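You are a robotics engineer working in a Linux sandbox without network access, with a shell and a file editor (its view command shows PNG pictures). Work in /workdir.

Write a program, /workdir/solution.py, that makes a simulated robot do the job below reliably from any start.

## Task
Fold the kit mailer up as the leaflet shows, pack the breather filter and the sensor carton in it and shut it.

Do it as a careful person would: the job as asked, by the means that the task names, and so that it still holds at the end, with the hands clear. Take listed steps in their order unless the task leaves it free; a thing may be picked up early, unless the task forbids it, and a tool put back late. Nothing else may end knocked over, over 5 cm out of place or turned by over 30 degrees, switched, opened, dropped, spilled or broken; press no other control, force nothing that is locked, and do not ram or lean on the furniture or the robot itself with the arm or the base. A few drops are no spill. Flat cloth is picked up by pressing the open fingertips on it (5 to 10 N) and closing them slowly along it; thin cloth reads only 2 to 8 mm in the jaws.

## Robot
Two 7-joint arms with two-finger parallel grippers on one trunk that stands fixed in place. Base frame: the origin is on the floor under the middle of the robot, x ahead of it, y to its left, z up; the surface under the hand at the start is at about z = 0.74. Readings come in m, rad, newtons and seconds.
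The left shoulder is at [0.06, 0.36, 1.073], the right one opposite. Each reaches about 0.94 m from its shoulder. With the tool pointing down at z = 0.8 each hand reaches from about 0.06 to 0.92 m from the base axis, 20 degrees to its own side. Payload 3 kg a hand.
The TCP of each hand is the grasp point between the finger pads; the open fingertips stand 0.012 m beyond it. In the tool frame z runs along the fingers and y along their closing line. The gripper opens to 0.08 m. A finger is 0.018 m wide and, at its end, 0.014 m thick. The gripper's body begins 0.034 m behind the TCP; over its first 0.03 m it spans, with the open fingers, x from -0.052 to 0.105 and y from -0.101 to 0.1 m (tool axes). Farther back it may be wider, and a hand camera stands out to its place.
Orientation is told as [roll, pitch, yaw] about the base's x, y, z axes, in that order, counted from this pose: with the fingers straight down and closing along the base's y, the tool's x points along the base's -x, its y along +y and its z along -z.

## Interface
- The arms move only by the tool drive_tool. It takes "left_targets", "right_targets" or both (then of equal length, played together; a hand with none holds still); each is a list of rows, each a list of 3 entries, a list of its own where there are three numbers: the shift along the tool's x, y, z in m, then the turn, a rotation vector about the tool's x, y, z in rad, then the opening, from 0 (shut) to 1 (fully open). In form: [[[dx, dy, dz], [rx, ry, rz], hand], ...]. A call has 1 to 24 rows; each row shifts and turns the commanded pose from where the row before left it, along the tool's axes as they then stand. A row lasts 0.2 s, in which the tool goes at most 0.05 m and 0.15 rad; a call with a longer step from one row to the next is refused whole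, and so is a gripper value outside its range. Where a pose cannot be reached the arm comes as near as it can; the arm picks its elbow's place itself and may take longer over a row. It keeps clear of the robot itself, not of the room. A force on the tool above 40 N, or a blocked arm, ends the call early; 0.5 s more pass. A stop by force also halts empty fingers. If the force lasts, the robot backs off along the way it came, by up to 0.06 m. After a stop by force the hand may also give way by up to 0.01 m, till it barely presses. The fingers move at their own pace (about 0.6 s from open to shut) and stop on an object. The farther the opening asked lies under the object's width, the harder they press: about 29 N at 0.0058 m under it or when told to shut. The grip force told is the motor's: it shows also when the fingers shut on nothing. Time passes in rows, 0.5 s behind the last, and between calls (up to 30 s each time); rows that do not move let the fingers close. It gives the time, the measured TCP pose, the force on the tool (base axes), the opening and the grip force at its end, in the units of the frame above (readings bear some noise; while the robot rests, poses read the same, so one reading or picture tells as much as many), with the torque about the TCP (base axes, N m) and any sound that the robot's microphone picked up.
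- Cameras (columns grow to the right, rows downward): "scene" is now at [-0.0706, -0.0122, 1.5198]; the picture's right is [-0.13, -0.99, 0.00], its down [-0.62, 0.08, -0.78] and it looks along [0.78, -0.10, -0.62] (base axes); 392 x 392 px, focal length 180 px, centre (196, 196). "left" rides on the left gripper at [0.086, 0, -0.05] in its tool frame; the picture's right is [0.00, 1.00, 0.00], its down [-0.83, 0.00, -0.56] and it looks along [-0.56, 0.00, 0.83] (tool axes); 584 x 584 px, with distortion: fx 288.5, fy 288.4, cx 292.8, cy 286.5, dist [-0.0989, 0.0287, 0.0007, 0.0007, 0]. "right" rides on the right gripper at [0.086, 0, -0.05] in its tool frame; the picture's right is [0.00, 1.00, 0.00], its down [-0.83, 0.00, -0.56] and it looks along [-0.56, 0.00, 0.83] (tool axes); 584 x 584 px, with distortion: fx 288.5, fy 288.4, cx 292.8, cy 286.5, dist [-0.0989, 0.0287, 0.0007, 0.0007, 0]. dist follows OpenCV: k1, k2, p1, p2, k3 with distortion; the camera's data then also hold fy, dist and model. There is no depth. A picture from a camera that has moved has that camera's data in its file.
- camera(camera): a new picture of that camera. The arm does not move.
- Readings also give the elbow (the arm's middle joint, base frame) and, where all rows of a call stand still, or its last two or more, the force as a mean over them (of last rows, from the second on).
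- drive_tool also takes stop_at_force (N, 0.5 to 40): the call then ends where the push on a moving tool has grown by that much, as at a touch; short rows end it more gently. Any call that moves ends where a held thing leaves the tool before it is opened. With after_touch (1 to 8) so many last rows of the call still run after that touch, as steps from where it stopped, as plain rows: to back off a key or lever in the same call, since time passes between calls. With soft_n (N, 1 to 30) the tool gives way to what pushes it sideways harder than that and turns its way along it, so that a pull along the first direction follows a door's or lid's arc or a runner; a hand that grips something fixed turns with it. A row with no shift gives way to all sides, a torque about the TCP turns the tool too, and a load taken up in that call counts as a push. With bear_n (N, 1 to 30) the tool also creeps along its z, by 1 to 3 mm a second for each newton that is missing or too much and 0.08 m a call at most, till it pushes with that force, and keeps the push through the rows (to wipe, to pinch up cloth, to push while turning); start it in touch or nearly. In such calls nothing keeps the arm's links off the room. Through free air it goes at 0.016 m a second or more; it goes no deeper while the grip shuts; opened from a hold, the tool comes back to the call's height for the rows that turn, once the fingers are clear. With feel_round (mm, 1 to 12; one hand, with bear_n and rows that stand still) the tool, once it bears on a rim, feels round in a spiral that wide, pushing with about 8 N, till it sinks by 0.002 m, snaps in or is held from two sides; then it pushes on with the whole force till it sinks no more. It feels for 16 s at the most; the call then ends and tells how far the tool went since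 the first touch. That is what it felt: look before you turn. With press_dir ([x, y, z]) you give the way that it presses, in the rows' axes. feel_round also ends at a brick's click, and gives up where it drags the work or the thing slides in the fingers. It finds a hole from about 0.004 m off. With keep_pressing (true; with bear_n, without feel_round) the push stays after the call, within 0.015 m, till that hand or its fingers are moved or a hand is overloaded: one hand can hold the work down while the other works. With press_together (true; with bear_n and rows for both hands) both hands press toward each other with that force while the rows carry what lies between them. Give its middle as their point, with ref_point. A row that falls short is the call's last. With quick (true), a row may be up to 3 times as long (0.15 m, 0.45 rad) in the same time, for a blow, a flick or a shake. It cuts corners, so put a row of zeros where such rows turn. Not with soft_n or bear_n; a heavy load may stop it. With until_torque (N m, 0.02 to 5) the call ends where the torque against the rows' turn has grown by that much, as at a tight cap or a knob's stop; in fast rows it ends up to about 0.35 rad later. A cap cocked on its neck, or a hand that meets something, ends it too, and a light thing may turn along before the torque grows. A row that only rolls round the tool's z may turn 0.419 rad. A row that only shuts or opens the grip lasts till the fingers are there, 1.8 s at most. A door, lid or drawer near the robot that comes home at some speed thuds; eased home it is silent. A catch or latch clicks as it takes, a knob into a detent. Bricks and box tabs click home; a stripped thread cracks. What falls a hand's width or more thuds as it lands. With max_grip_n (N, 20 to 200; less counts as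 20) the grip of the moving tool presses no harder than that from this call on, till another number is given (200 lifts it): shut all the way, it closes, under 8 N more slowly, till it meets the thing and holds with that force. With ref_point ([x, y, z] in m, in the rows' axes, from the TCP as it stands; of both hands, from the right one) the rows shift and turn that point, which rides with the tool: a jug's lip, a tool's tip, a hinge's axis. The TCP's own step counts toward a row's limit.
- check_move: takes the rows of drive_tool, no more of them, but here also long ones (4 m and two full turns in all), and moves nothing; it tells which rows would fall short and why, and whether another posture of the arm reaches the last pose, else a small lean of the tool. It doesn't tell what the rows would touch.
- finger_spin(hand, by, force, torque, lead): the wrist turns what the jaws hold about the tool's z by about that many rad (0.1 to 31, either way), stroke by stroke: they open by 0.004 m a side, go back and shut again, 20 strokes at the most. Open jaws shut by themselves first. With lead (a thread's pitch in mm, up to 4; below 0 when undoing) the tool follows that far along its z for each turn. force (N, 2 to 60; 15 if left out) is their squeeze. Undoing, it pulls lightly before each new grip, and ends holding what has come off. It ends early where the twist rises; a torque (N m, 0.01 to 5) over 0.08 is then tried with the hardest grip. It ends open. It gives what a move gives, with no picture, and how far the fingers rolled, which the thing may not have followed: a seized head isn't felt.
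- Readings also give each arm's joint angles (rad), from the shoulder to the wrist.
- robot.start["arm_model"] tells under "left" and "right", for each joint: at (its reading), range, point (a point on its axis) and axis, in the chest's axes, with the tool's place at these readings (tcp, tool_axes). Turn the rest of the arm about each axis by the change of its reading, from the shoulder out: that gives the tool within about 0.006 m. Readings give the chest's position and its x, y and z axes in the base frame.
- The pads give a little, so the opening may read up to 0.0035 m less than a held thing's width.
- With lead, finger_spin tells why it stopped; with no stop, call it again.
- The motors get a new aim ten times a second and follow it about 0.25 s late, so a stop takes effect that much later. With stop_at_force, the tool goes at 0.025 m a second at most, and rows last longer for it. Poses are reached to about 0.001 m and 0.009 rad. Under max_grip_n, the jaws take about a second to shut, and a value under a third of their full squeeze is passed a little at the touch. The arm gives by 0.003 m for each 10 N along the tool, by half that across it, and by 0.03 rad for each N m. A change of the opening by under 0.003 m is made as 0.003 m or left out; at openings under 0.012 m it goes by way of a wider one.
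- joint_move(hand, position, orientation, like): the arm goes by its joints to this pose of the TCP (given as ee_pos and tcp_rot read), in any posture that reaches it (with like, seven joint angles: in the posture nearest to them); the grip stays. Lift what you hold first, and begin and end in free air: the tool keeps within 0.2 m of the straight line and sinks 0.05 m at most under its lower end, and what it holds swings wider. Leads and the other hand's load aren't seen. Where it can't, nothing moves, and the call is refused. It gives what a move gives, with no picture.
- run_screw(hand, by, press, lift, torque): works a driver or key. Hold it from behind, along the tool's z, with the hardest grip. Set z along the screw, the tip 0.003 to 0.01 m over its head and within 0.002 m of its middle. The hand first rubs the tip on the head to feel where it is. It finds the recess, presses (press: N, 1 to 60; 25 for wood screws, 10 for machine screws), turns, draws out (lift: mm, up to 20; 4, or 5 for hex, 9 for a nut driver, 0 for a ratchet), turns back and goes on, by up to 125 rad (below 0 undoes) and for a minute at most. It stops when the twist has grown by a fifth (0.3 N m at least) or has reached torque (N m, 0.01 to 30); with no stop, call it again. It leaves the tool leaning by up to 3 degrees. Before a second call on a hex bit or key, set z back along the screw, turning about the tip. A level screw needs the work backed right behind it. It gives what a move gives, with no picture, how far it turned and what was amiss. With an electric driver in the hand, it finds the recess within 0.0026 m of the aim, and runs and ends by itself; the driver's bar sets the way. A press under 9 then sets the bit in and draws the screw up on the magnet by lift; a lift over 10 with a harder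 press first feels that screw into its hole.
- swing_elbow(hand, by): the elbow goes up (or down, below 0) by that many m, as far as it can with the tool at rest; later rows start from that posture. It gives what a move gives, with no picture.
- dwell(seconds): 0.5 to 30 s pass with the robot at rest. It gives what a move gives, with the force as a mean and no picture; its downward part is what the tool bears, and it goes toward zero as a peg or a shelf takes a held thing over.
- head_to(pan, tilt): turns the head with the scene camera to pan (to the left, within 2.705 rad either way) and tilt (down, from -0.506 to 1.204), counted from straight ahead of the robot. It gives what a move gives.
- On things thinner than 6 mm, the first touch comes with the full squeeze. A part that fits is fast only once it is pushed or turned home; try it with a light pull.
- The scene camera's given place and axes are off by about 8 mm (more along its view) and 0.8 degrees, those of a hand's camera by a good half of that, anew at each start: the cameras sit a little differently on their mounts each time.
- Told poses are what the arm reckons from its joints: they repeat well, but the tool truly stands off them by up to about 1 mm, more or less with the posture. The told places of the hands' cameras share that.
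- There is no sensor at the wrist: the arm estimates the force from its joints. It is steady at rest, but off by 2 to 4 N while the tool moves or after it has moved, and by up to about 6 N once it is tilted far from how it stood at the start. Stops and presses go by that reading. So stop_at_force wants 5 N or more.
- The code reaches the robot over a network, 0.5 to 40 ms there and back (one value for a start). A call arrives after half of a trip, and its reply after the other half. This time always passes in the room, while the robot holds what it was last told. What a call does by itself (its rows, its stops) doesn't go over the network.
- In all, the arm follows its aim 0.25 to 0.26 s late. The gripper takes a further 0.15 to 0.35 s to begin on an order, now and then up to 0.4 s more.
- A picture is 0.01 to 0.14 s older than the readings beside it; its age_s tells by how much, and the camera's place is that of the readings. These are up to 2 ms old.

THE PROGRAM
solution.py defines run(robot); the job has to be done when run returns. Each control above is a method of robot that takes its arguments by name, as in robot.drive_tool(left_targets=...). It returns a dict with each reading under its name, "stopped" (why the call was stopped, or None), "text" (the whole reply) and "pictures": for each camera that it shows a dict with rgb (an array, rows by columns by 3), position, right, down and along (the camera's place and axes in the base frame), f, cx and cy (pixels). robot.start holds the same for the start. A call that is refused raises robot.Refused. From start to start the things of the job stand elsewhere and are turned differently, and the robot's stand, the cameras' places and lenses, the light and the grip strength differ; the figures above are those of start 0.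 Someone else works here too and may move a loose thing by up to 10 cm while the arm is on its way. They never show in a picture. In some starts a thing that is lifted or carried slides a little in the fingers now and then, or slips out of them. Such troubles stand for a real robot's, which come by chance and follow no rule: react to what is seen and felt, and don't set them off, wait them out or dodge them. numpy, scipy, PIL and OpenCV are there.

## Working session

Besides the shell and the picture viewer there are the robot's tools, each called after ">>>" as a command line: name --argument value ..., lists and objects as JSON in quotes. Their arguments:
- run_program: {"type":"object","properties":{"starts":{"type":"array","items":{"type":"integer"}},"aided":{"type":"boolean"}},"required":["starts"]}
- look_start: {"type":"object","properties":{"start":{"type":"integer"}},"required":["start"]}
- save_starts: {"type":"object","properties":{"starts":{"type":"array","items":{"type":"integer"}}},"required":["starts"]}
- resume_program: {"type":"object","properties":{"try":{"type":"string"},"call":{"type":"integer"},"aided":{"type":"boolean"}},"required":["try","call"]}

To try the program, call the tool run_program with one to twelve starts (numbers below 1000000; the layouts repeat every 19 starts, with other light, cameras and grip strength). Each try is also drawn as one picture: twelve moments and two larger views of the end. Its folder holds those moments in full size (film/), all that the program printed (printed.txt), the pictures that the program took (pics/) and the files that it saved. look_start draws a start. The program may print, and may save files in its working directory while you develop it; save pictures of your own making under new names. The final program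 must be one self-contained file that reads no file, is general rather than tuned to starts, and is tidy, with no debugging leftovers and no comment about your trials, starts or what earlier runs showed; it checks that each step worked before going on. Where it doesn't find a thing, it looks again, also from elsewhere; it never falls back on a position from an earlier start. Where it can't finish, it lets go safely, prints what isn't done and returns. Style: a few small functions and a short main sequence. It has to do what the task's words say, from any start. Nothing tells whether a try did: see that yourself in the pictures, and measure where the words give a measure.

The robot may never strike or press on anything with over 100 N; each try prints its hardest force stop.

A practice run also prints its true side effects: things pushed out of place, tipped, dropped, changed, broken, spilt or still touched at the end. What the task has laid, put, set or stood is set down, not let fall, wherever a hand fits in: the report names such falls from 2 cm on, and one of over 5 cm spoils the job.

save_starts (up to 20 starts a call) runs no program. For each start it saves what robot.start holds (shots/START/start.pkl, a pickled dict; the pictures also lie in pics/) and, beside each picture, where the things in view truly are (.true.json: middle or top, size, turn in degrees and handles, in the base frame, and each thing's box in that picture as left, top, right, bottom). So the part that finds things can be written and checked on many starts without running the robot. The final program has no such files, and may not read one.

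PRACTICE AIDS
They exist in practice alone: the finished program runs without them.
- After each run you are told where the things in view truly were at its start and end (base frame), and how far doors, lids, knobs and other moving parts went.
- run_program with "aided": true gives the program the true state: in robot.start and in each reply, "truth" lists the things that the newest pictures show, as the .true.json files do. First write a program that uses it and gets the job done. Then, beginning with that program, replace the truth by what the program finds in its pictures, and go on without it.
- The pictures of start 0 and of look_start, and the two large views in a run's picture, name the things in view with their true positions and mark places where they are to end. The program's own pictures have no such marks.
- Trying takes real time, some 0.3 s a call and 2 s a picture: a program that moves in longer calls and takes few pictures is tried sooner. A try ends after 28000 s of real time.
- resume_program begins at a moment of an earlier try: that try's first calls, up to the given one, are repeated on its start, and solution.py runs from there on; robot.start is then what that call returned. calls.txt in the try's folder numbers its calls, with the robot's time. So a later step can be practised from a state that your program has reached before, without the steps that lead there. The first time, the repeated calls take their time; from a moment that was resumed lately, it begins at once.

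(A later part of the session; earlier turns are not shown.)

```bash
cd /workdir && ls && wc -l src/*.py && cat mk2 && cat dev/hook.py
```

```text
dev
lg
mk
mk2
pics
runs
shots
sm
solution.py
src
start0
  130 src/a_geometry.py
  125 src/b_arms.py
  195 src/c_eyes.py
  184 src/d_job.py
  436 src/e_folding.py
   60 src/f_main.py
 1130 total
#!/usr/bin/env python3
"""mk2 [final] [last=N] [retry] [from=RUN:step] [v=word,word]"""
import sys,glob,base64,pickle,ast
a=dict((x.split('=',1)+[True])[:2] for x in sys.argv[1:])
s=''.join(open(f).read() for f in sorted(glob.glob('/workdir/src/*.py')))
if 'final' not in a:
    state=None
    if 'from' in a:
        r,k=a['from'].split(':'); raw=open(glob.glob(f'/workdir/runs/{r}*/state{k}.pkl')[0],'rb').read(); state=base64.b64encode(raw).decode(); print('resume at call',pickle.loads(raw)['n'])
    s+=open('/workdir/dev/hook.py').read()+f"STATE={state!r}\nLAST={int(a.get('last',99))}\nRETRY={'retry' in a}\nCHUNK={a.get('chunk','').split(',')!r}\nVERBOSE=lambda step: any(w in step for w in {str(a.get('v','#')).split(',')!r})\n"
    if 'extra' in a: s+=open(a['extra']).read()
ast.parse(s); open('/workdir/solution.py','w').write(s)


# ================================================================ dev hook
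import pickle, base64, inspect, time
np.set_printoptions(suppress=True, precision=1)
def log(*a):
    with open('log.txt', 'a') as f: print(*a, file=f)
NAMES = {'front wall': 'front', 'back wall': 'back', 'lid': 'lid', 'tuck flap': 'flap'}
for _h in HANDS:
    NAMES.update({f'{_h} front ear': f'{_h} front ear', f'{_h} back ear': f'{_h} back ear', f'{_h} outer wall': f'{_h} outer', f'{_h} wall top': f'{_h} top', f'{_h} inner wall': f'{_h} inner', f'{_h} lid wing': f'{_h} wing'})
ab = lambda n: ''.join(w[0] for w in n.split()) if ' ' in n else n
class D: n = 0; A = {}; shown = {}; place = None; items = {}; pics = []; step = ''; told = V(0, 0, 0)
def digest(reply):
    T = reply.get('truth') or []
    if isinstance(T, dict): T = T['things']
    T = {t['name']: t for t in T}
    D.A.update({NAMES[n[11:]]: t['now'] for n, t in T.items() if 'now' in t and n[11:] in NAMES})
    for k, n in (('filter', 'breather filter'), ('carton', 'sensor carton')):
        if n in T: D.items[k] = V(*(V(*T[n]['centre']) * 1e3 - TABLE * UP), T[n]['yaw'], T[n]['tilt'])
    if 'kit mailer' in T:
        m = T['kit mailer']; th = m['yaw'] + 90; L = [((0, 0), m['centre'][:2])]
        for n, t in T.items():
            k = {'left outer wall': (0, 108.2), 'right outer wall': (0, -108.2), 'back wall': (66.4, 0), 'front wall': (-66.4, 0)}.get(n[11:])
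            if k: L.append((k, t['pivot'][:2]))
        A = np.array([a for a, _ in L], float); W = np.array([w for _, w in L]) * 1e3
        if len(L) > 2:
            a = A - A.mean(0); w = W - W.mean(0); th = bearing((a * w).sum(), (a[:, 0] * w[:, 1] - a[:, 1] * w[:, 0]).sum())
        D.place = V(*(W.mean(0) - rot('z', th)[:2, :2] @ A.mean(0)), th); D.tilt = m['tilt']
def dplace(a, b):
    d = a - b; d[2] = (d[2] + 180) % 360 - 180; return d
def caller():
    for f in inspect.stack()[2:]:
        if f.function not in ('move', 'move_both', 'drive', 'call', 'attempt', 'nudge', 'grip', 'pinch', 'wait', '_call', '_drive', '_chunked', '<listcomp>', '<dictcomp>', 'note'): return f'{f.function}:{f.lineno}'
_call0 = Arms.call
def _call(self, control, **kw):
    r = _call0(self, control, **kw); D.n += 1; digest(r)
    notes = [re.sub(r'\(the readings.*|; the commanded pose is now.*', '', l) for l in r['text'].split('\n') if re.match('heard|stopped|.* hand out of', l)]
    if notes: log(f'  {D.n} !', caller(), *[n[:150] for n in notes])
    if control == 'camera': D.pics.append((kw['camera'], r['pictures'][kw['camera']]))
    return r
Arms.call = _call
def _samples(poly):
    c = np.array(poly, np.float32); lo, hi = c.min(0), c.max(0)
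    pts = [(x, y) for x in np.arange(lo[0], hi[0], 10) for y in np.arange(lo[1], hi[1], 10) if cv2.pointPolygonTest(c, (float(x), float(y)), False) >= 0]
    for a, d in zip(c, np.roll(c, -1, 0)): pts += list(np.linspace(a, d, 2 + int(np.linalg.norm(d - a) / 5)))
    return np.c_[np.array(pts), np.full(len(pts), 1.5)]
SAMPLES = {n: _samples(v[3]) for n, v in PANELS.items()}
BOXES = {'body': ((0, 0, -73), (22, 102, 39)), 'link': ((0, 0, -160), (36, 36, 60)), 'cam': ((90, 0, -68), (17, 13, 17))}
_drive0 = Arms.drive
def _drive(self, paths, step, turn, **o):
    before = dict(self.aim); near = {}
    if D.place is not None and step > 14:
        names = list(SAMPLES); cloud = np.vstack([to_base(D.place, folded(n, SAMPLES[n], D.A)) for n in names]); owner = np.repeat(names, [len(SAMPLES[n]) for n in names])
        for h, path in paths.items():
            p0, R0, g = before[h]
            for p, R, g1 in path:
                g = g if g1 is None else g1
                rv = Rotation.from_matrix(R0.T @ R).as_rotvec(); m = 1 + int(max(np.linalg.norm(p - p0) / 20, np.linalg.norm(rv) / .15))
                for f in np.arange(1, m + 1) / m:
                    q = (cloud - p0 - f * (p - p0)) @ (R0 @ Rotation.from_rotvec(rv * f).as_matrix())
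                    for part, (c, e) in BOXES.items():
                        d = np.abs(q - c) - e; d = np.linalg.norm(np.maximum(d, 0), axis=1) + np.minimum(d.max(1), 0) - 1.5; i = d.argmin()
                        key = f'{h[0]}.{part}/{ab(owner[i])}'
                        if d[i] < near.get(key, 0): near[key] = d[i]
                p0, R0 = p, R
    out = _drive0(self, paths, step, turn, **o)
    ch = [f'{ab(n)}={a:.0f}' for n, a in D.A.items() if abs(a - D.shown.get(n, 0)) > 2.5]
    D.shown.update({n: a for n, a in D.A.items() if abs(a - D.shown.get(n, 0)) > 2.5})
    if D.place is not None and np.abs(dplace(D.place, D.told)).max() > 2:
        D.told = D.place; ch.append(f'@{D.place}' + (f' t{D.tilt}' if D.tilt > 1 else ''))
    F = [f'{h[0]}{from_base(self.place, self.measured(h)[0] + TIP * self.measured(h)[1][:, 2]).round()} F{self.force(h).round()}' + (f' w{self.width(h):.0f}/{self.reading[h + "_gripper_force"]:.0f}' if self.reading[h + '_gripper_force'] > 3 and self.width(h) > 1 else '') for h in HANDS if h in paths or np.linalg.norm(self.force(h)) > 20]
    if ch or near or VERBOSE(D.step) or any(np.linalg.norm(self.force(h)) > 32 for h in HANDS):
        log(f'  {D.n}', caller(), *ch, *F, *[f'NEAR {k} {d:.0f}' for k, d in near.items()])
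    return out
def _chunked(self, paths, step, turn, **o):
    n = len(next(iter(paths.values())))
    if not (CHUNK and caller().split(':')[0] in CHUNK and n > 3): return _drive(self, paths, step, turn, **o)
    for k in range(0, n, 2):
        out = _drive(self, {h: p[k:k + 2] for h, p in paths.items()}, step, turn, **o)
        if out is not None: return out + k
Arms.drive = _chunked
_look0 = Job.look
def _look(self, *creases, low=False, **expected):
    t = time.process_time(); before = dict(self.mailer)
    try: return _look0(self, *creases, low=low, **expected)
    finally:
        m = self.mailer; creases = (*creases, *expected)
        log(f'  {D.n} LOOK', m.place(), 'err', dplace(m.place(), D.place) if D.place is not None else '', *[f"{ab(c)}={m[c]:.0f}({D.A.get(c, np.nan):.0f})" for c in creases], f'n={D.inliers} {time.process_time() - t:.0f}s')
        pickle.dump(dict(before=before, after=dict(m), creases=creases, expected=expected, pics=D.pics[-3 + bool(self.holder):], A=dict(D.A), place=D.place, items=dict(D.items)), open(f'look{D.n:03d}.pkl', 'wb'))
Job.look = _look
_locate0 = Mailer.locate
def _locate(self, *a, **k):
    D.inliers = _locate0(self, *a, **k); return D.inliers
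Mailer.locate = _locate
_items0 = find_items
def find_items(mailer, view):
    r = _items0(mailer, view)
    log(f'  {D.n} items', *[f'{k} {v} ' + (f'err{v[:2] - D.items[k][:2]} {(v[2] - D.items[k][3] + 90) % 180 - 90:.0f} z{D.items[k][2]:.0f}' if k in D.items else '') for k, v in r.items()])
    pickle.dump(dict(mailer=dict(mailer), pic=[p for p in D.pics[-6:] if np.allclose(V(*p[1]['position']) * 1e3, view.position)][-1], items=dict(D.items)), open(f'item{D.n:03d}_{view.camera}_{int(view.position[0])}.pkl', 'wb'))
    return r
_withdraw0 = withdraw
def withdraw(job):
    log(f'  {D.n} WITHDRAW')
    if not RETRY and D.step != 'end':
        job.view('scene'); raise SystemExit
    _withdraw0(job)
def print(*a, file=None, _p=print):
    if file is None: log('PRINT', *a)
    _p(*a, file=file)
def run(robot):
    job = Job(robot); first = 0; digest(robot.start)
    if STATE:
        S = pickle.loads(base64.b64decode(STATE)); first = S['first']; D.n = S['n']; D.A = {**S['A'], **D.A}; D.shown = dict(D.A)
        job.mailer.update(S['mailer']); job.items, job.edge, job.holder = S['items'], S['edge'], S['holder']; job.arms.aim, job.arms.place, job.arms.clicks = S['aim'], S['place'], S.get('clicks', 0)
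    try:
        for number in range(first, len(STEPS)):
            D.step = STEPS[number][0]
            log(f'== {number} {D.step} call {D.n} t={job.arms.reading["clock"]:.0f}', *([f'edge {job.edge} err', dplace(job.mailer.place(), D.place) if D.place is not None else job.mailer.place()] if number == 1 else []))
            pickle.dump(dict(first=number, n=D.n, A=D.A, mailer=dict(job.mailer), items=job.items, edge=job.edge, holder=job.holder, clicks=job.arms.clicks, aim=job.arms.aim, place=job.arms.place), open(f'state{number}.pkl', 'wb'))
            if number == LAST: return
            if not perform(job, *STEPS[number]): log('GAVE UP'); return
        D.step = 'end'; withdraw(job); job.view('scene')
        log('DONE', job.arms.reading['clock'], {ab(k): round(v) for k, v in D.A.items()}, D.items)
    except SystemExit: pass
```

```bash
cd /workdir && cat src/a_geometry.py src/b_arms.py
```

```text
"""Fold the kit mailer, pack the filter and the carton in it and shut it.

Lengths are in mm and angles in degrees.  The steps are written in the mailer's own frame: its origin is
on the table under the middle of the floor panel, x leads toward the lid, y to the left and z up.
"""
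import re

import cv2
import numpy as np
from scipy.optimize import least_squares
from scipy.spatial.transform import Rotation


class Failed(Exception):
    """A step did not work and could not be put right."""


# ---------------------------------------------------------------- geometry

def V(*numbers):
    return np.array(numbers, float)


def rot(axis, angle):
    return Rotation.from_euler(axis, angle, degrees=True).as_matrix()


def sin(angle):
    return np.sin(np.radians(angle))


def cos(angle):
    return np.cos(np.radians(angle))


def bearing(x, y):
    return np.degrees(np.arctan2(y, x))


def blend(at, stations, *rows):
    """Each row's value between its stations."""
    return [np.interp(at, stations, row) for row in rows]


TABLE = 740.0
UP = V(0, 0, 1)
HANDS = ('left', 'right')
SIDE = {'left': 1, 'right': -1}
OTHER = {'left': 'right', 'right': 'left'}
DOWN = np.diag([-1.0, 1.0, -1.0])                           # fingers down, closing along y
ACROSS = {h: rot('z', -90 * SIDE[h]) @ DOWN for h in HANDS}  # fingers down, closing along x, camera outward
TIP = 12                                                    # the fingertips' reach beyond the TCP
FINGER = 14                                                 # a fingertip's thickness
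CARD = 3
CREASE_X, EAR_Y, WALL_Y, WING_Y = 66.4, 105.0, 108.2, 97.0  # creases of the flat blank
LID_X, FLAP_X, END_X = 129.4, 259.0, 315.0


def blank_panels():
    """Each panel's parent, a point of its crease, the way it leads from there and its outline, lying flat."""
    def mirrored(*half):
        return list(half) + [(x, -y) for x, y in half[::-1]]

    panels = {
        'floor': (None, None, None, mirrored((-CREASE_X, WALL_Y), (CREASE_X, WALL_Y))),
        'front': ('floor', (-CREASE_X, 0), (-1, 0), mirrored((-CREASE_X, EAR_Y), (-LID_X, EAR_Y))),
        'back': ('floor', (CREASE_X, 0), (1, 0), mirrored((CREASE_X, EAR_Y), (LID_X, EAR_Y))),
        'lid': ('back', (LID_X, 0), (1, 0), mirrored((LID_X, WING_Y), (FLAP_X, WING_Y))),
        'flap': ('lid', (FLAP_X, 0), (1, 0), mirrored((FLAP_X, 92), (296, 92), (310, 86), (END_X, 72))),
    }
    ear = [(68, EAR_Y), (68, 166), (111, 166), (125, 140), (127, EAR_Y)]
    for hand, s in SIDE.items():
        for name, parent, outline in (
                ('front ear', 'front', [(-x, y) for x, y in ear]),
                ('back ear', 'back', ear),
                ('outer', 'floor', [(-66, WALL_Y), (-66, 171.2), (66, 171.2), (66, WALL_Y)]),
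                ('top', hand + ' outer', [(-66, 171.2), (-63, 178.2), (63, 178.2), (66, 171.2)]),
                ('inner', hand + ' top', [(-63, 178.2), (-60.5, 238), (60.5, 238), (63, 178.2)]),
                ('wing', 'lid', [(131, WING_Y), (137, 115), (157, 134), (185, 150), (233, 150), (251, WING_Y)])):
            panels[f'{hand} {name}'] = (parent, (0, s * outline[0][1]), (0, s), [(x, s * y) for x, y in outline])
    return panels


PANELS = blank_panels()


def folded(panel, points, angles):
    """Where points of a panel, given on the flat blank, are when the creases stand at these angles."""
    points = np.array(points, float)
    while panel != 'floor':
        parent, crease, way, _ = PANELS[panel]
        if angles.get(panel):
            centre = V(*crease, CARD / 2)
            turn = Rotation.from_rotvec(V(way[1], -way[0], 0) * np.radians(angles[panel]))
            points = (points - centre) @ turn.as_matrix().T + centre
        panel = parent
    return points


def to_base(place, points):
    """From the frame of a mailer at place (x, y, turn) to the robot's base frame."""
    return np.asarray(points, float) @ rot('z', place[2]).T + V(place[0], place[1], TABLE)


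def from_base(place, points):
    return (np.asarray(points, float) - V(place[0], place[1], TABLE)) @ rot('z', place[2])


def pose(point, axes, opening=None, at=(0, 0, TIP)):
    """The hand's pose with its own point `at` on `point`; with no opening given the fingers stay."""
    return V(*point) - axes @ V(*at), axes, opening


def shifted(old, by):
    return old[0] + V(*by), old[1], old[2]


def raised_to(height, old):
    """The pose lifted, if need be, till fingers, body and camera are that high above the table."""
    point, axes, opening = old
    parts = (((0, 0, 3), (9, opening / 2 + FINGER, 9)), ((0, 0, -20), (10, opening / 2 + 26, 14)),
             ((0, 0, -73), (22, 102, 39)), ((90, 0, -68), (17, 13, 17)))
    lowest = point[2] + min(axes[2] @ centre - np.abs(axes[2]) @ size for centre, size in parts)
    return shifted(old, UP * max(0, height - lowest))


def arc(crease, way, radius, angle):
    """A point of a panel that has swung up from the table by that angle."""
    return V(*crease, CARD / 2) + radius * (V(*way, 0) * cos(angle) + UP * sin(angle))


# ---------------------------------------------------------------- arms

ELBOW_OUT = [-1.74, 0.85, 1.73, 2.41, -0.95, 1.15, -0.98]  # a posture that keeps the forearm off the lid


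class Arms:
    """Moves the hands through poses given in the mailer's frame."""

    def __init__(self, robot):
        self.robot = robot
        self.reading = dict(robot.start)
        self.place = V(0, 0, 0)
        self.clicks = 0
        self.aim = {h: (*self.measured(h), min(self.width(h), 80)) for h in HANDS}

    def call(self, control, **arguments):
        reply = getattr(self.robot, control)(**arguments)
        self.reading.update(reply)
        self.clicks += sum(line.count('click') for line in reply['text'].splitlines() if line.startswith('heard'))
        return reply

    def measured(self, hand):
        axes = Rotation.from_euler('xyz', self.reading[hand + '_tcp_rot']).as_matrix() @ DOWN
        return V(*self.reading[hand + '_ee_pos']) * 1e3, axes

    def width(self, hand):
        return self.reading[hand + '_gripper_width'] * 1e3

    def force(self, hand):
        return V(*self.reading[hand + '_wrist_force']) @ rot('z', self.place[2])

    def pose(self, hand):
        point, axes, opening = self.aim[hand]
        return from_base(self.place, point), rot('z', -self.place[2]) @ axes, opening

    def height(self, hand):
        """How high the fingertips really are above the table."""
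        point, axes = self.measured(hand)
        return point[2] + TIP * axes[2, 2] - TABLE

    def settle(self, hand):
        """Count on from where the hand really is."""
        self.aim[hand] = (*self.measured(hand), self.aim[hand][2])

    def plan(self, paths, step, turn):
        """Rows for each hand, and for each row the number of the pose that it leads to."""
        rows, leads_to = {h: [] for h in paths}, []
        for number, poses in enumerate(zip(*paths.values())):
            legs = {}
            for hand, (point, axes, opening) in zip(paths, poses):
                start, start_axes, held = self.aim[hand]
                self.aim[hand] = (point, axes, held if opening is None else opening)
                legs[hand] = (start_axes, point - start, Rotation.from_matrix(start_axes.T @ axes).as_rotvec())
            count = max(1, *(int(np.ceil(max(np.linalg.norm(shift) / step, np.degrees(np.linalg.norm(spin)) / turn) - 1e-6))
                             for _, shift, spin in legs.values()))
            for hand, (axes, shift, spin) in legs.items():
                for k in range(count):
                    now = axes @ Rotation.from_rotvec(spin * k / count).as_matrix()
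                    rows[hand].append([(shift @ now / count / 1e3).tolist(), (spin / count).tolist(), self.aim[hand][2] / 80])
            leads_to += [number] * count
        return rows, leads_to

    def drive(self, paths, step, turn, **options):
        """Returns None, or the number of the pose on the way to which the robot stopped."""
        rows, leads_to = self.plan(paths, step, turn)
        for first in range(0, len(leads_to), 24):
            reply = self.call('drive_tool', **{h + '_targets': rows[h][first:first + 24] for h in paths}, **options)
            if reply['stopped']:
                row = re.search(r'in row (\d+)', reply['text'])
                return leads_to[min(first + (int(row[1]) - 1 if row else 0), len(leads_to) - 1)]
        return None

    def in_base(self, path):
        return [(to_base(self.place, point), rot('z', self.place[2]) @ axes, opening)
                for point, axes, opening in (path if isinstance(path, list) else [path])]

    def move_both(self, paths, step=40, turn=7.5):
        """Lead the hands through their poses, at most `step` mm and `turn` degrees a row; go on after a stop."""
        paths = {hand: self.in_base(path) for hand, path in paths.items()}
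        for _ in range(3):
            count = len(next(iter(paths.values())))
            stopped_at = self.drive(paths, step, turn)
            if stopped_at is None:
                if all(np.linalg.norm(self.measured(h)[0] - self.aim[h][0]) < 18 for h in paths):
                    return
                break
            paths = {h: paths[h][stopped_at:] if h in paths else [self.aim[h]] * (count - stopped_at) for h in HANDS}
            for hand in HANDS:
                self.settle(hand)
        raise Failed('a hand did not get to its place')

    def move(self, hand, path, step=40, turn=7.5):
        self.move_both({hand: path}, step, turn)

    def attempt(self, hand, path, step=40, **options):
        """Like move, but a stop (a touch, or a thing that slips out) ends it; tells whether it went through."""
        if self.drive({hand: self.in_base(path)}, step, 7.5, **options) is None:
            return True
        self.settle(hand)
        return False

    def nudge(self, hand, by, step=15):
        self.move(hand, shifted(self.pose(hand), by), step)

    def grip(self, hand, opening, **options):
        self.attempt(hand, (*self.pose(hand)[:2], opening), **options)

    def pinch(self, hand, layers=1):
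        """Shut the jaws and make sure that so many layers of card lie between them."""
        self.grip(hand, 0)
        if abs(self.width(hand) - layers * CARD) > 1.8:
            raise Failed('the jaws missed the card')

    def wait(self, seconds):
        self.call('dwell', seconds=seconds)

    def home(self, *hands):
        """Out to the side, with the elbow swung outward."""
        points = {hand: V(520, 400 * SIDE[hand], TABLE + 260) for hand in hands}
        self.drive({hand: [(points[hand], self.aim[hand][1], None)] for hand in hands}, 45, 8)
        for hand in hands:
            self.call('joint_move', hand=hand, position=(points[hand] / 1e3).tolist(), like=ELBOW_OUT,
                      orientation=Rotation.from_matrix(ACROSS[hand] @ DOWN.T).as_euler('xyz').tolist())
            self.settle(hand)
```

```bash
cd /workdir && cat src/c_eyes.py
```

```text
# ---------------------------------------------------------------- pictures

class View:
    """A picture, its camera, and its pixels sorted by colour."""

    def __init__(self, camera, picture):
        self.camera = camera
        self.position = V(*picture['position']) * 1e3
        self.axes = np.array([picture['right'], picture['down'], picture['along']]).T
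        self.focal = V(picture['f'], picture.get('fy', picture['f']))
        self.centre = V(picture['cx'], picture['cy']) - 0.5
        lens = np.vstack([np.c_[np.diag(self.focal), self.centre], UP])
        straight = cv2.undistort(picture['rgb'].astype('f4'), lens, V(*picture.get('dist', np.zeros(5))))
        smooth = cv2.GaussianBlur(straight, (0, 0), 0.6)
        self.redness = smooth[..., 0] - smooth[..., 1]
        red, green, blue = np.log(smooth + 6).transpose(2, 0, 1)
        self.warmth = red - green
        self.blueness = blue - green - np.median((blue - green)[self.warmth <= np.percentile(self.warmth, 15)])
        self.card = np.float32((self.warmth - self.blueness > 0.15) & (self.warmth > -0.05))
        self.table = np.float32((self.warmth < -0.08) & (self.blueness < 0.16))
        self.blue = np.float32((self.blueness > 0.18) & (self.blueness - self.warmth > 0.4))

    def project(self, points, mount):
        """Pixels of points in the base frame; mount says how the camera sits off its told place and axes."""
        local = ((points - self.position) @ self.axes - mount[:3]) @ Rotation.from_rotvec(np.radians(mount[3:])).as_matrix()
        return np.clip(local[..., :2] / np.maximum(local[..., 2:], 1), -3, 3) * self.focal + self.centre


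def sample(image, pixels):
    pixels = pixels.astype('f4')
    return cv2.remap(image, pixels[..., 0], pixels[..., 1], cv2.INTER_LINEAR)


def rim(outline):
    """Points along a panel's outline on both its faces, and the outline's direction at each."""
    points, ways = [], []
    for a, b in zip(np.array(outline, float), np.roll(outline, -1, 0)):
        length = np.linalg.norm(b - a)
        count = max(1, round(length / 7))
        points += [a + (b - a) * (k + 0.5) / count for k in range(count)]
        ways += [V(*(b - a) / length, 0)] * count
    return np.array([[(x, y, z) for x, y in points] for z in (0, CARD)]), np.array(ways)


RIMS = {name: rim(panel[3]) for name, panel in PANELS.items()}
CORNERS = {name: np.array([(x, y, z) for x, y in panel[3] for z in (0, CARD)]) for name, panel in PANELS.items()}
PLACE = ('x', 'y', 'turn')
ITEMS = {'filter': (40, (48, 40)), 'carton': (28, (45, 28))}  # height; width as it stands, and fallen over


class Mailer(dict):
    """What is known of the mailer: its place, the angles of its creases, and how the cameras sit."""

    def __missing__(self, key):
        return 0

    def place(self):
        return V(*(self[key] for key in PLACE))

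    def holds(self, spots):
        """Whether these x and y of the base frame lie over the floor panel."""
        return (np.abs((spots - self.place()[:2]) @ rot('z', self['turn'])[:2, :2]) < (CREASE_X - 4, WALL_Y - 10)).all(-1)

    def mount(self, camera):
        return V(*(self[camera, k] for k in range(6)))

    def pixels(self, view, panel, points):
        return view.project(to_base(self.place(), folded(panel, points, self)), self.mount(view.camera))

    def silhouette(self, view, zoom=1):
        mask = np.zeros([zoom * size for size in view.card.shape], np.uint8)
        for panel in PANELS:
            corners = self.pixels(view, panel, CORNERS[panel]) * zoom
            cv2.fillConvexPoly(mask, cv2.convexHull((corners * 16).round().astype('i4')), 1, shift=4)
        return mask

    def edges(self, view, reach):
        """The outline's points that stand against the table, each with the pixel where the card ends."""
        mask, found = self.silhouette(view, 5), []
        offsets = np.arange(-reach - 3, reach + 3.1, 0.5)
        for panel, (faces, ways) in RIMS.items():
            pixels = self.pixels(view, panel, faces)
            normals = (self.pixels(view, panel, faces[0] + ways) - pixels[0]) @ [[0, 1], [-1, 0]]
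            normals /= np.linalg.norm(normals, axis=1, keepdims=True) + 1e-9
            normals *= np.sign(((pixels.mean(0) - pixels.mean((0, 1))) * normals).sum(1))[:, None]
            outer = (pixels * normals).sum(2).argmax(0), np.arange(len(ways))
            lines = pixels[outer][:, None] + offsets[:, None] * normals[:, None]
            drop = -np.diff(sample(view.redness, lines))
            ends = (sample(view.card, lines)[:, :-11] > 0.5) & (sample(view.table, lines)[:, 11:] > 0.5)
            score = drop[:, 5:-5] * ends
            best = score.argmax(1) + 5
            free = ~sample(mask, 5 * lines[:, offsets > 0]).any(1)
            for k in np.flatnonzero(free & (score.max(1) > 1)):
                near = slice(best[k] - 3, best[k] + 4)
                offset = np.average(offsets[near] + 0.25, weights=np.maximum(drop[k, near], 0))
                found.append((panel, faces[outer][k], normals[k], pixels[outer][k] + offset * normals[k]))
        groups = {panel: [edge[1:] for edge in found if edge[0] == panel] for panel in PANELS}
        return [(view, panel, *map(np.array, zip(*group))) for panel, group in groups.items() if group]

    def fit(self, views, spreads, reaches=(14, 7, 4, 3)):
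        """Refine the figures named in spreads on the outline; returns how many of its points then agree."""
        keys, prior = list(spreads), V(*(self[key] for key in spreads))

        def misfit(values):
            self.update(zip(keys, values))
            gaps = [((self.pixels(view, panel, points) - seen) * normals).sum(1)
                    for view, panel, points, normals, seen in edges]
            return np.concatenate(gaps + [(values - prior) / V(*spreads.values())])

        values = prior
        for reach in reaches:
            edges = [edge for view in views for edge in self.edges(view, reach if view.camera != 'scene' else max(2, reach // 3))]
            values = least_squares(misfit, values + 1e-3, loss='cauchy', f_scale=reach / 5, x_scale=V(*spreads.values()), max_nfev=12).x
            gaps = misfit(values)[:-len(keys)]
        return int((np.abs(gaps) < 1).sum())

    def overlap(self, views):
        """How much card, less table, the silhouette covers."""
        return sum(int(view.card[mask].sum()) - int(view.table[mask].sum())
                   for view in views for mask in [self.silhouette(view) > 0])

    def scan(self, views, key, span):
        """Change one figure, by up to span either way, if that plainly suits the pictures better."""
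        now = self[key]
        changes = [by for by in np.linspace(-span, span, 13) if key in PLACE or by >= 0 or now + by > -20]
        self[key] = now + max(changes, key=lambda by: Mailer({**self, key: now + by}).overlap(views) - 60 * abs(by / span) ** 0.5)

    def locate(self, views, creases, expected):
        """Fit the place and these creases from several first guesses; returns how well the best fit agrees."""
        guesses = [Mailer({**self, **expected})]
        for start, spans in ((expected, (12,)), (expected, (30, 10)), (expected, (90, 30, 10)), ({}, (30, 10))):
            guesses.append(Mailer({**self, **start}))
            for span in spans:
                for key in (*creases, *PLACE):
                    guesses[-1].scan(views, key, span / 3 if key == 'turn' else span)
        spreads = {'x': 15, 'y': 15, 'turn': 5, **dict.fromkeys(creases, 8)}
        scores = [guess.fit(views, spreads, (14, 7, 4, 3) if guess is guesses[0] else (6, 4, 3)) for guess in guesses]
        best = np.argmax([score + guess.overlap(views) / 10 for score, guess in zip(scores, guesses)])
        self.update(guesses[best])
        return scores[best]

    def from_above(self, view, colour, height, grid):
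        """A colour class of the picture, laid on the plane at that height; grid holds x and y in the base frame."""
        return sample(colour, view.project(np.dstack([*grid, np.full(grid[0].shape, TABLE + height)]), self.mount(view.camera)))


def find_blank(mailer, view):
    """Lay the flat blank's shape, turned all ways, over the card that the scene camera sees."""
    cell = 4
    grid = np.mgrid[-150:1250:cell, -750:750:cell]
    card = mailer.from_above(view, view.card, CARD, grid)
    best = (-np.inf,)
    for turn in range(-120, 240, 3):
        shape = np.zeros((171, 171), np.uint8)
        for panel in PANELS:
            outline = (CORNERS[panel] @ rot('z', turn).T)[::2, 1::-1] / cell + 85
            cv2.fillPoly(shape, [(outline * 16).astype('i4')], 1, shift=4)
        margin = cv2.dilate(shape, np.ones((11, 11))) - shape
        _, score, _, (column, row) = cv2.minMaxLoc(cv2.matchTemplate(card, (shape - 1.0 * margin).astype('f4'), cv2.TM_CCORR))
        best = max(best, (score / shape.sum(), *grid[:, row + 85, column + 85], turn))
    mailer.update(zip(PLACE, best[1:]))
    return best[0] > 0.6


def near_edge(mailer, views):
    """The x of the table's near edge: where, coming from the robot, the green begins."""
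    grid = np.mgrid[100:520:1, -400:400:10]
    green = sum(mailer.from_above(view, view.table, 0, grid).mean(1) for view in views)
    return 100 + 20 + np.correlate(green, np.repeat([-1, 1], 20)).argmax()


def find_items(mailer, view):
    """The blue things in a hand camera's picture, by name: x, y, the turn of the long side, and the width."""
    grid = np.mgrid[240:1000:1.5, -580:580:1.5]
    in_tray = mailer.holds(np.dstack(grid)) & (mailer['left inner'] > 80)
    found = {}
    for name, (height, widths) in ITEMS.items():
        blueness = mailer.from_above(view, view.blueness, height, grid)
        blue = (mailer.from_above(view, view.blue, height, grid) > 0.5) | (in_tray & (blueness > 0.08))
        if name == 'filter':
            blue &= blueness > 0.42
        elif found:
            blue &= np.linalg.norm(np.dstack(grid) - found['filter'][:2], axis=2) > 48
        blue = cv2.morphologyEx(blue.astype('u1'), cv2.MORPH_OPEN, np.ones((2, 2)))
        count, blobs = cv2.connectedComponents(cv2.dilate(blue, np.ones((27, 27))))
        for cells in sorted(((blobs == k) & (blue > 0) for k in range(1, count)), key=np.sum):
            (x, y), (a, b), turn = cv2.minAreaRect(grid[:, cells].T.astype('f4'))
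            length, width, turn = (a, b, turn) if a > b else (b, a, turn + 90)
            if 22 < width < 75 and 40 < length < 115 and (np.percentile(blueness[cells], 90) > 0.45) == (name == 'filter'):
                upright_filter = name == 'filter' and cells.sum() * 1.5 ** 2 > 1400
                width = widths[0] if upright_filter else min(widths, key=lambda known: abs(known - width))
                found[name] = V(x, y, 0 if upright_filter else turn, width)
    return found
```

```bash
cd /workdir && cat src/d_job.py src/f_main.py
```

```text
# ---------------------------------------------------------------- looking

BASE = V(0, 0, 0)


class Job:
    """The arms and all that has been seen."""

    def __init__(self, robot):
        self.arms = Arms(robot)
        self.mailer = Mailer()
        self.items = {}
        self.edge = None
        self.holder = None

    def view(self, camera):
        return View(camera, self.arms.call('camera', camera=camera)['pictures'][camera])

    def views_from(self, poses):
        """Bring these hands to rest at their poses and take their pictures."""
        self.arms.move_both({hand: [there, there] for hand, there in poses.items()})
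        return [self.view(hand) for hand in poses]

    def look(self, *creases, low=False, **expected):
        """Measure the mailer's place and these creases with the free hands; later poses count from that place."""
        mailer, arms = self.mailer, self.arms
        hands = [hand for hand in HANDS if hand != self.holder]
        aside, height, lean = (290, 130, 20) if low else (190, 380, 0)
        for x in (30, -40, 100):
            arms.place = V(*mailer.place()[:2], np.clip(mailer['turn'], -20, 20))
            views = self.views_from({h: pose((x, aside * SIDE[h], height), rot('x', -lean * SIDE[h]) @ ACROSS[h], 80) for h in hands})
            seen = Mailer(mailer)
            if seen.locate(views + [self.view('scene')], [*creases, *expected], expected) > 100:
                mailer.update(seen)
                arms.place = mailer.place()
                return views
        raise Failed('the mailer cannot be made out')

    def expect(self, least, **angles):
        """Look at creases that should now stand at these angles, and fail if one stands under `least`."""
        self.look(**angles)
        for crease in least:
            if self.mailer[crease] < least[crease]:
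                raise Failed(f'the {crease} crease stands at {self.mailer[crease]:.0f} degrees')

    def look_at_item(self, name):
        """Find an item from straight above, searching the table if it is not where it was; returns the hand."""
        arms = self.arms
        arms.place = BASE
        spots = [(x, y) for y in (250, -250, 450, -450) for x in (650, 400)]
        if name in self.items:
            spots = [self.items[name][:2]] + sorted(spots, key=lambda spot: np.linalg.norm(spot - self.items[name][:2]))
        for _ in range(10):
            if not spots:
                break
            x, y = spots.pop(0)
            hand = 'left' if y > 0 else 'right'
            if abs(arms.pose(OTHER[hand])[0][1] - y) < 300:
                arms.home(OTHER[hand])
            point = within_reach(hand, V(x, y - 86 * SIDE[hand], 290))
            view, = self.views_from({hand: pose(point, ACROSS[hand], 80)})
            seen = find_items(self.mailer, view).get(name)
            if seen is not None:
                self.items[name] = seen
                if np.linalg.norm(seen[:2] - (x, y)) < 35:
                    return hand
                spots.insert(0, seen[:2])
        raise Failed(f'the {name} cannot be found')


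def from_shoulder(hand, point):
    return V(point[0] - 60, point[1] - 360 * SIDE[hand], 0)


def within_reach(hand, point):
    way = from_shoulder(hand, point)
    return point - way * max(0, 1 - 700 / np.linalg.norm(way))


def survey(job):
    """Find the blank, the table's edge and the items, and true up the cameras on the blank's outline."""
    arms, mailer = job.arms, job.mailer
    for pan, tilt in ((0, 0.85), (0.25, 0.7), (-0.25, 0.7), (0, 1.0)):
        arms.home(*HANDS)
        arms.call('head_to', pan=pan, tilt=tilt)
        scene = job.view('scene')
        mailer.clear()
        if not find_blank(mailer, scene):
            continue
        x, y, _ = to_base(mailer.place(), (60, 0, 0))
        views = job.views_from({h: pose((x - 80, y + 160 * SIDE[h], 350), DOWN) for h in HANDS})
        views += job.views_from({h: pose((x + 20, y + 230 * SIDE[h], 350), ACROSS[h]) for h in HANDS})
        spreads = {'x': 20, 'y': 20, 'turn': 5}
        mailer.fit(views + [scene], spreads, (24, 12))
        for camera in HANDS + ('scene',):
            spreads.update({(camera, k): 6 if k < 3 else 0.6 for k in range(6)})
        mailer.fit(views + [scene], spreads)
        if all(Mailer(mailer).fit([view], {'x': 0.1}, (3,)) > 60 for view in views + [scene]):
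            job.edge = near_edge(mailer, views[2:])
            for view in views:
                job.items.update(find_items(mailer, view))
            return
    raise Failed('the blank cannot be made out')


# ---------------------------------------------------------------- carrying the items

GRIP_HEIGHT = 17.5


def holds(arms, hand, width):
    return arms.reading[hand + '_gripper_force'] > 3 and abs(arms.width(hand) - width) < 5


def pick_up(job, name, hand):
    """Grip an item lightly by its sides; returns the hand's axes that will hold it square to the robot."""
    arms, s = job.arms, SIDE[hand]
    x, y, turn, width = job.items[name]
    level = rot('z', s * ((s * turn + 130) % 180 - 130))
    way = from_shoulder(hand, (x, y))
    lean = rot('y', -np.clip((np.linalg.norm(way) - 720) / 5, 0, 18) * np.sign(way @ level[:, 0]))
    axes = level @ lean @ DOWN
    view, = job.views_from({hand: pose((x, y, 95), axes, 80)})
    seen = find_items(job.mailer, view).get(name)
    if seen is None or np.linalg.norm(seen[:2] - (x, y)) > 20:
        raise Failed(f'the {name} has been moved')
    grip = pose((x, y, GRIP_HEIGHT + CARD * job.mailer.holds(V(x, y))), axes, width + 26)
    if not arms.attempt(hand, grip, 10, stop_at_force=10):
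        raise Failed(f'the fingers met something at the {name}')
    arms.grip(hand, width - 3, max_grip_n=20)
    if not holds(arms, hand, width):
        raise Failed(f'the fingers missed the {name}')
    return lean @ DOWN


def set_down(job, name, hand, way, down):
    """Carry the held item along the way, lower it to its pose and let go of it."""
    arms, width = job.arms, job.items[name][3]
    arrived = arms.attempt(hand, way + [shifted(down, 9 * UP)], 25) and arms.attempt(hand, down, 1.5)
    job.items[name][:2] = arms.measured(hand)[0][:2]
    held = holds(arms, hand, width)
    if held and not arrived:
        arms.attempt(hand, shifted(arms.pose(hand), (GRIP_HEIGHT - arms.height(hand)) * UP), 5, stop_at_force=6)
    arms.grip(hand, width + 14, max_grip_n=200)
    arms.nudge(hand, (120 - arms.height(hand)) * UP, 30)
    if not (arrived and held):
        raise Failed(f'the {name} did not get to its place')


def stand_aside(job, name):
    """Stand an item out of the way of the blank and the hands, carrying it low."""
    hand = job.look_at_item(name)
    axes = pick_up(job, name, hand)
    spot = V(590, 430 * SIDE[hand])
    if any(np.linalg.norm(seen[:2] - spot) < 130 for other, seen in job.items.items() if other != name):
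        spot = V(460, 480 * SIDE[hand])
    down = pose((*spot, GRIP_HEIGHT), axes)
    set_down(job, name, hand, [shifted(job.arms.pose(hand), 14 * UP), shifted(down, 14 * UP)], down)
    job.arms.nudge(hand, 150 * UP, 40)


def pack(job, name):
    """Set an item on the mailer's floor, the filter to the left and the carton to the right."""
    def in_place(seen):
        return seen is not None and np.linalg.norm(from_base(mailer.place(), (*seen[:2], TABLE)) - (0, y, 0)) < 25

    arms, mailer = job.arms, job.mailer
    hand, y = job.look_at_item(name), {'filter': 44, 'carton': -42}[name]
    if in_place(job.items[name]):
        return
    axes = pick_up(job, name, hand)
    arms.place = mailer.place()
    start = arms.pose(hand)
    way = [shifted(start, 75 * UP)]
    if abs(start[0][1]) > 290:
        beside = pose((-10, 290 * SIDE[hand], GRIP_HEIGHT + 14), axes)
        way = [shifted(start, 14 * UP), beside, pose((-10, 200 * SIDE[hand], 98), axes)]
    way += [pose((-10, y, 98), axes), pose((0, y, 88), axes)]
    set_down(job, name, hand, way, pose((0, y, GRIP_HEIGHT + CARD), axes))
    arms.move(hand, pose((-40, 290 * SIDE[hand], 150), DOWN))
    if not any(in_place(find_items(mailer, view).get(name)) for view in job.look('lid')):
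        raise Failed(f'the {name} is not seen in the mailer')


# ---------------------------------------------------------------- the job

STEPS = (
    ('find the blank', survey),
    ('stand the carton aside', stand_aside, 'carton'),
    ('stand the filter aside', stand_aside, 'filter'),
    ('raise the front wall', raise_front),
    ('lay the blank square', lay_square),
    ('raise the back wall', raise_back),
    ('fold the left ears', fold_ears, 'left'),
    ('fold the right ears', fold_ears, 'right'),
    ('lock the right side wall', lock_side, 'right', 2),
    ('lock the left side wall', lock_side, 'left', 4),
    ('let go of the tray', put_down),
    ('pack the carton', pack, 'carton'),
    ('pack the filter', pack, 'filter'),
    ('fold the wings and the flap', fold_lid_edges),
    ('shut the lid', shut_lid),
)


def withdraw(job):
    """Let go of everything and take both hands out of the way."""
    arms = job.arms
    job.holder = None
    for hand in HANDS:
        arms.settle(hand)
        if arms.reading[hand + '_gripper_force'] > 3:
            arms.grip(hand, min(80, arms.width(hand) + 20), max_grip_n=200)
        if arms.height(hand) < 270:
            start = arms.pose(hand)
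            back = shifted(start, -70 * start[1][:, 2])
            arms.attempt(hand, [back, shifted(back, (0, 30 * SIDE[hand], max(0, 280 - back[0][2])))], 25)
    arms.home(*HANDS)


def perform(job, name, step, *arguments):
    """Do a step, starting it afresh when it fails; tells whether it is done."""
    for attempt in range(4):
        try:
            if attempt and job.edge:
                job.look(*(crease for crease in PANELS if crease in job.mailer))
            step(job, *arguments)
            return True
        except (Failed, job.arms.robot.Refused) as trouble:
            print(f'{name}: {trouble}')
            withdraw(job)
    return False


def run(robot):
    job = Job(robot)
    for number, step in enumerate(STEPS):
        if not perform(job, *step):
            print('Not done:', ', '.join(name for name, *_ in STEPS[number:]))
            return
    withdraw(job)
    print('The mailer is folded, packed and shut.')
```

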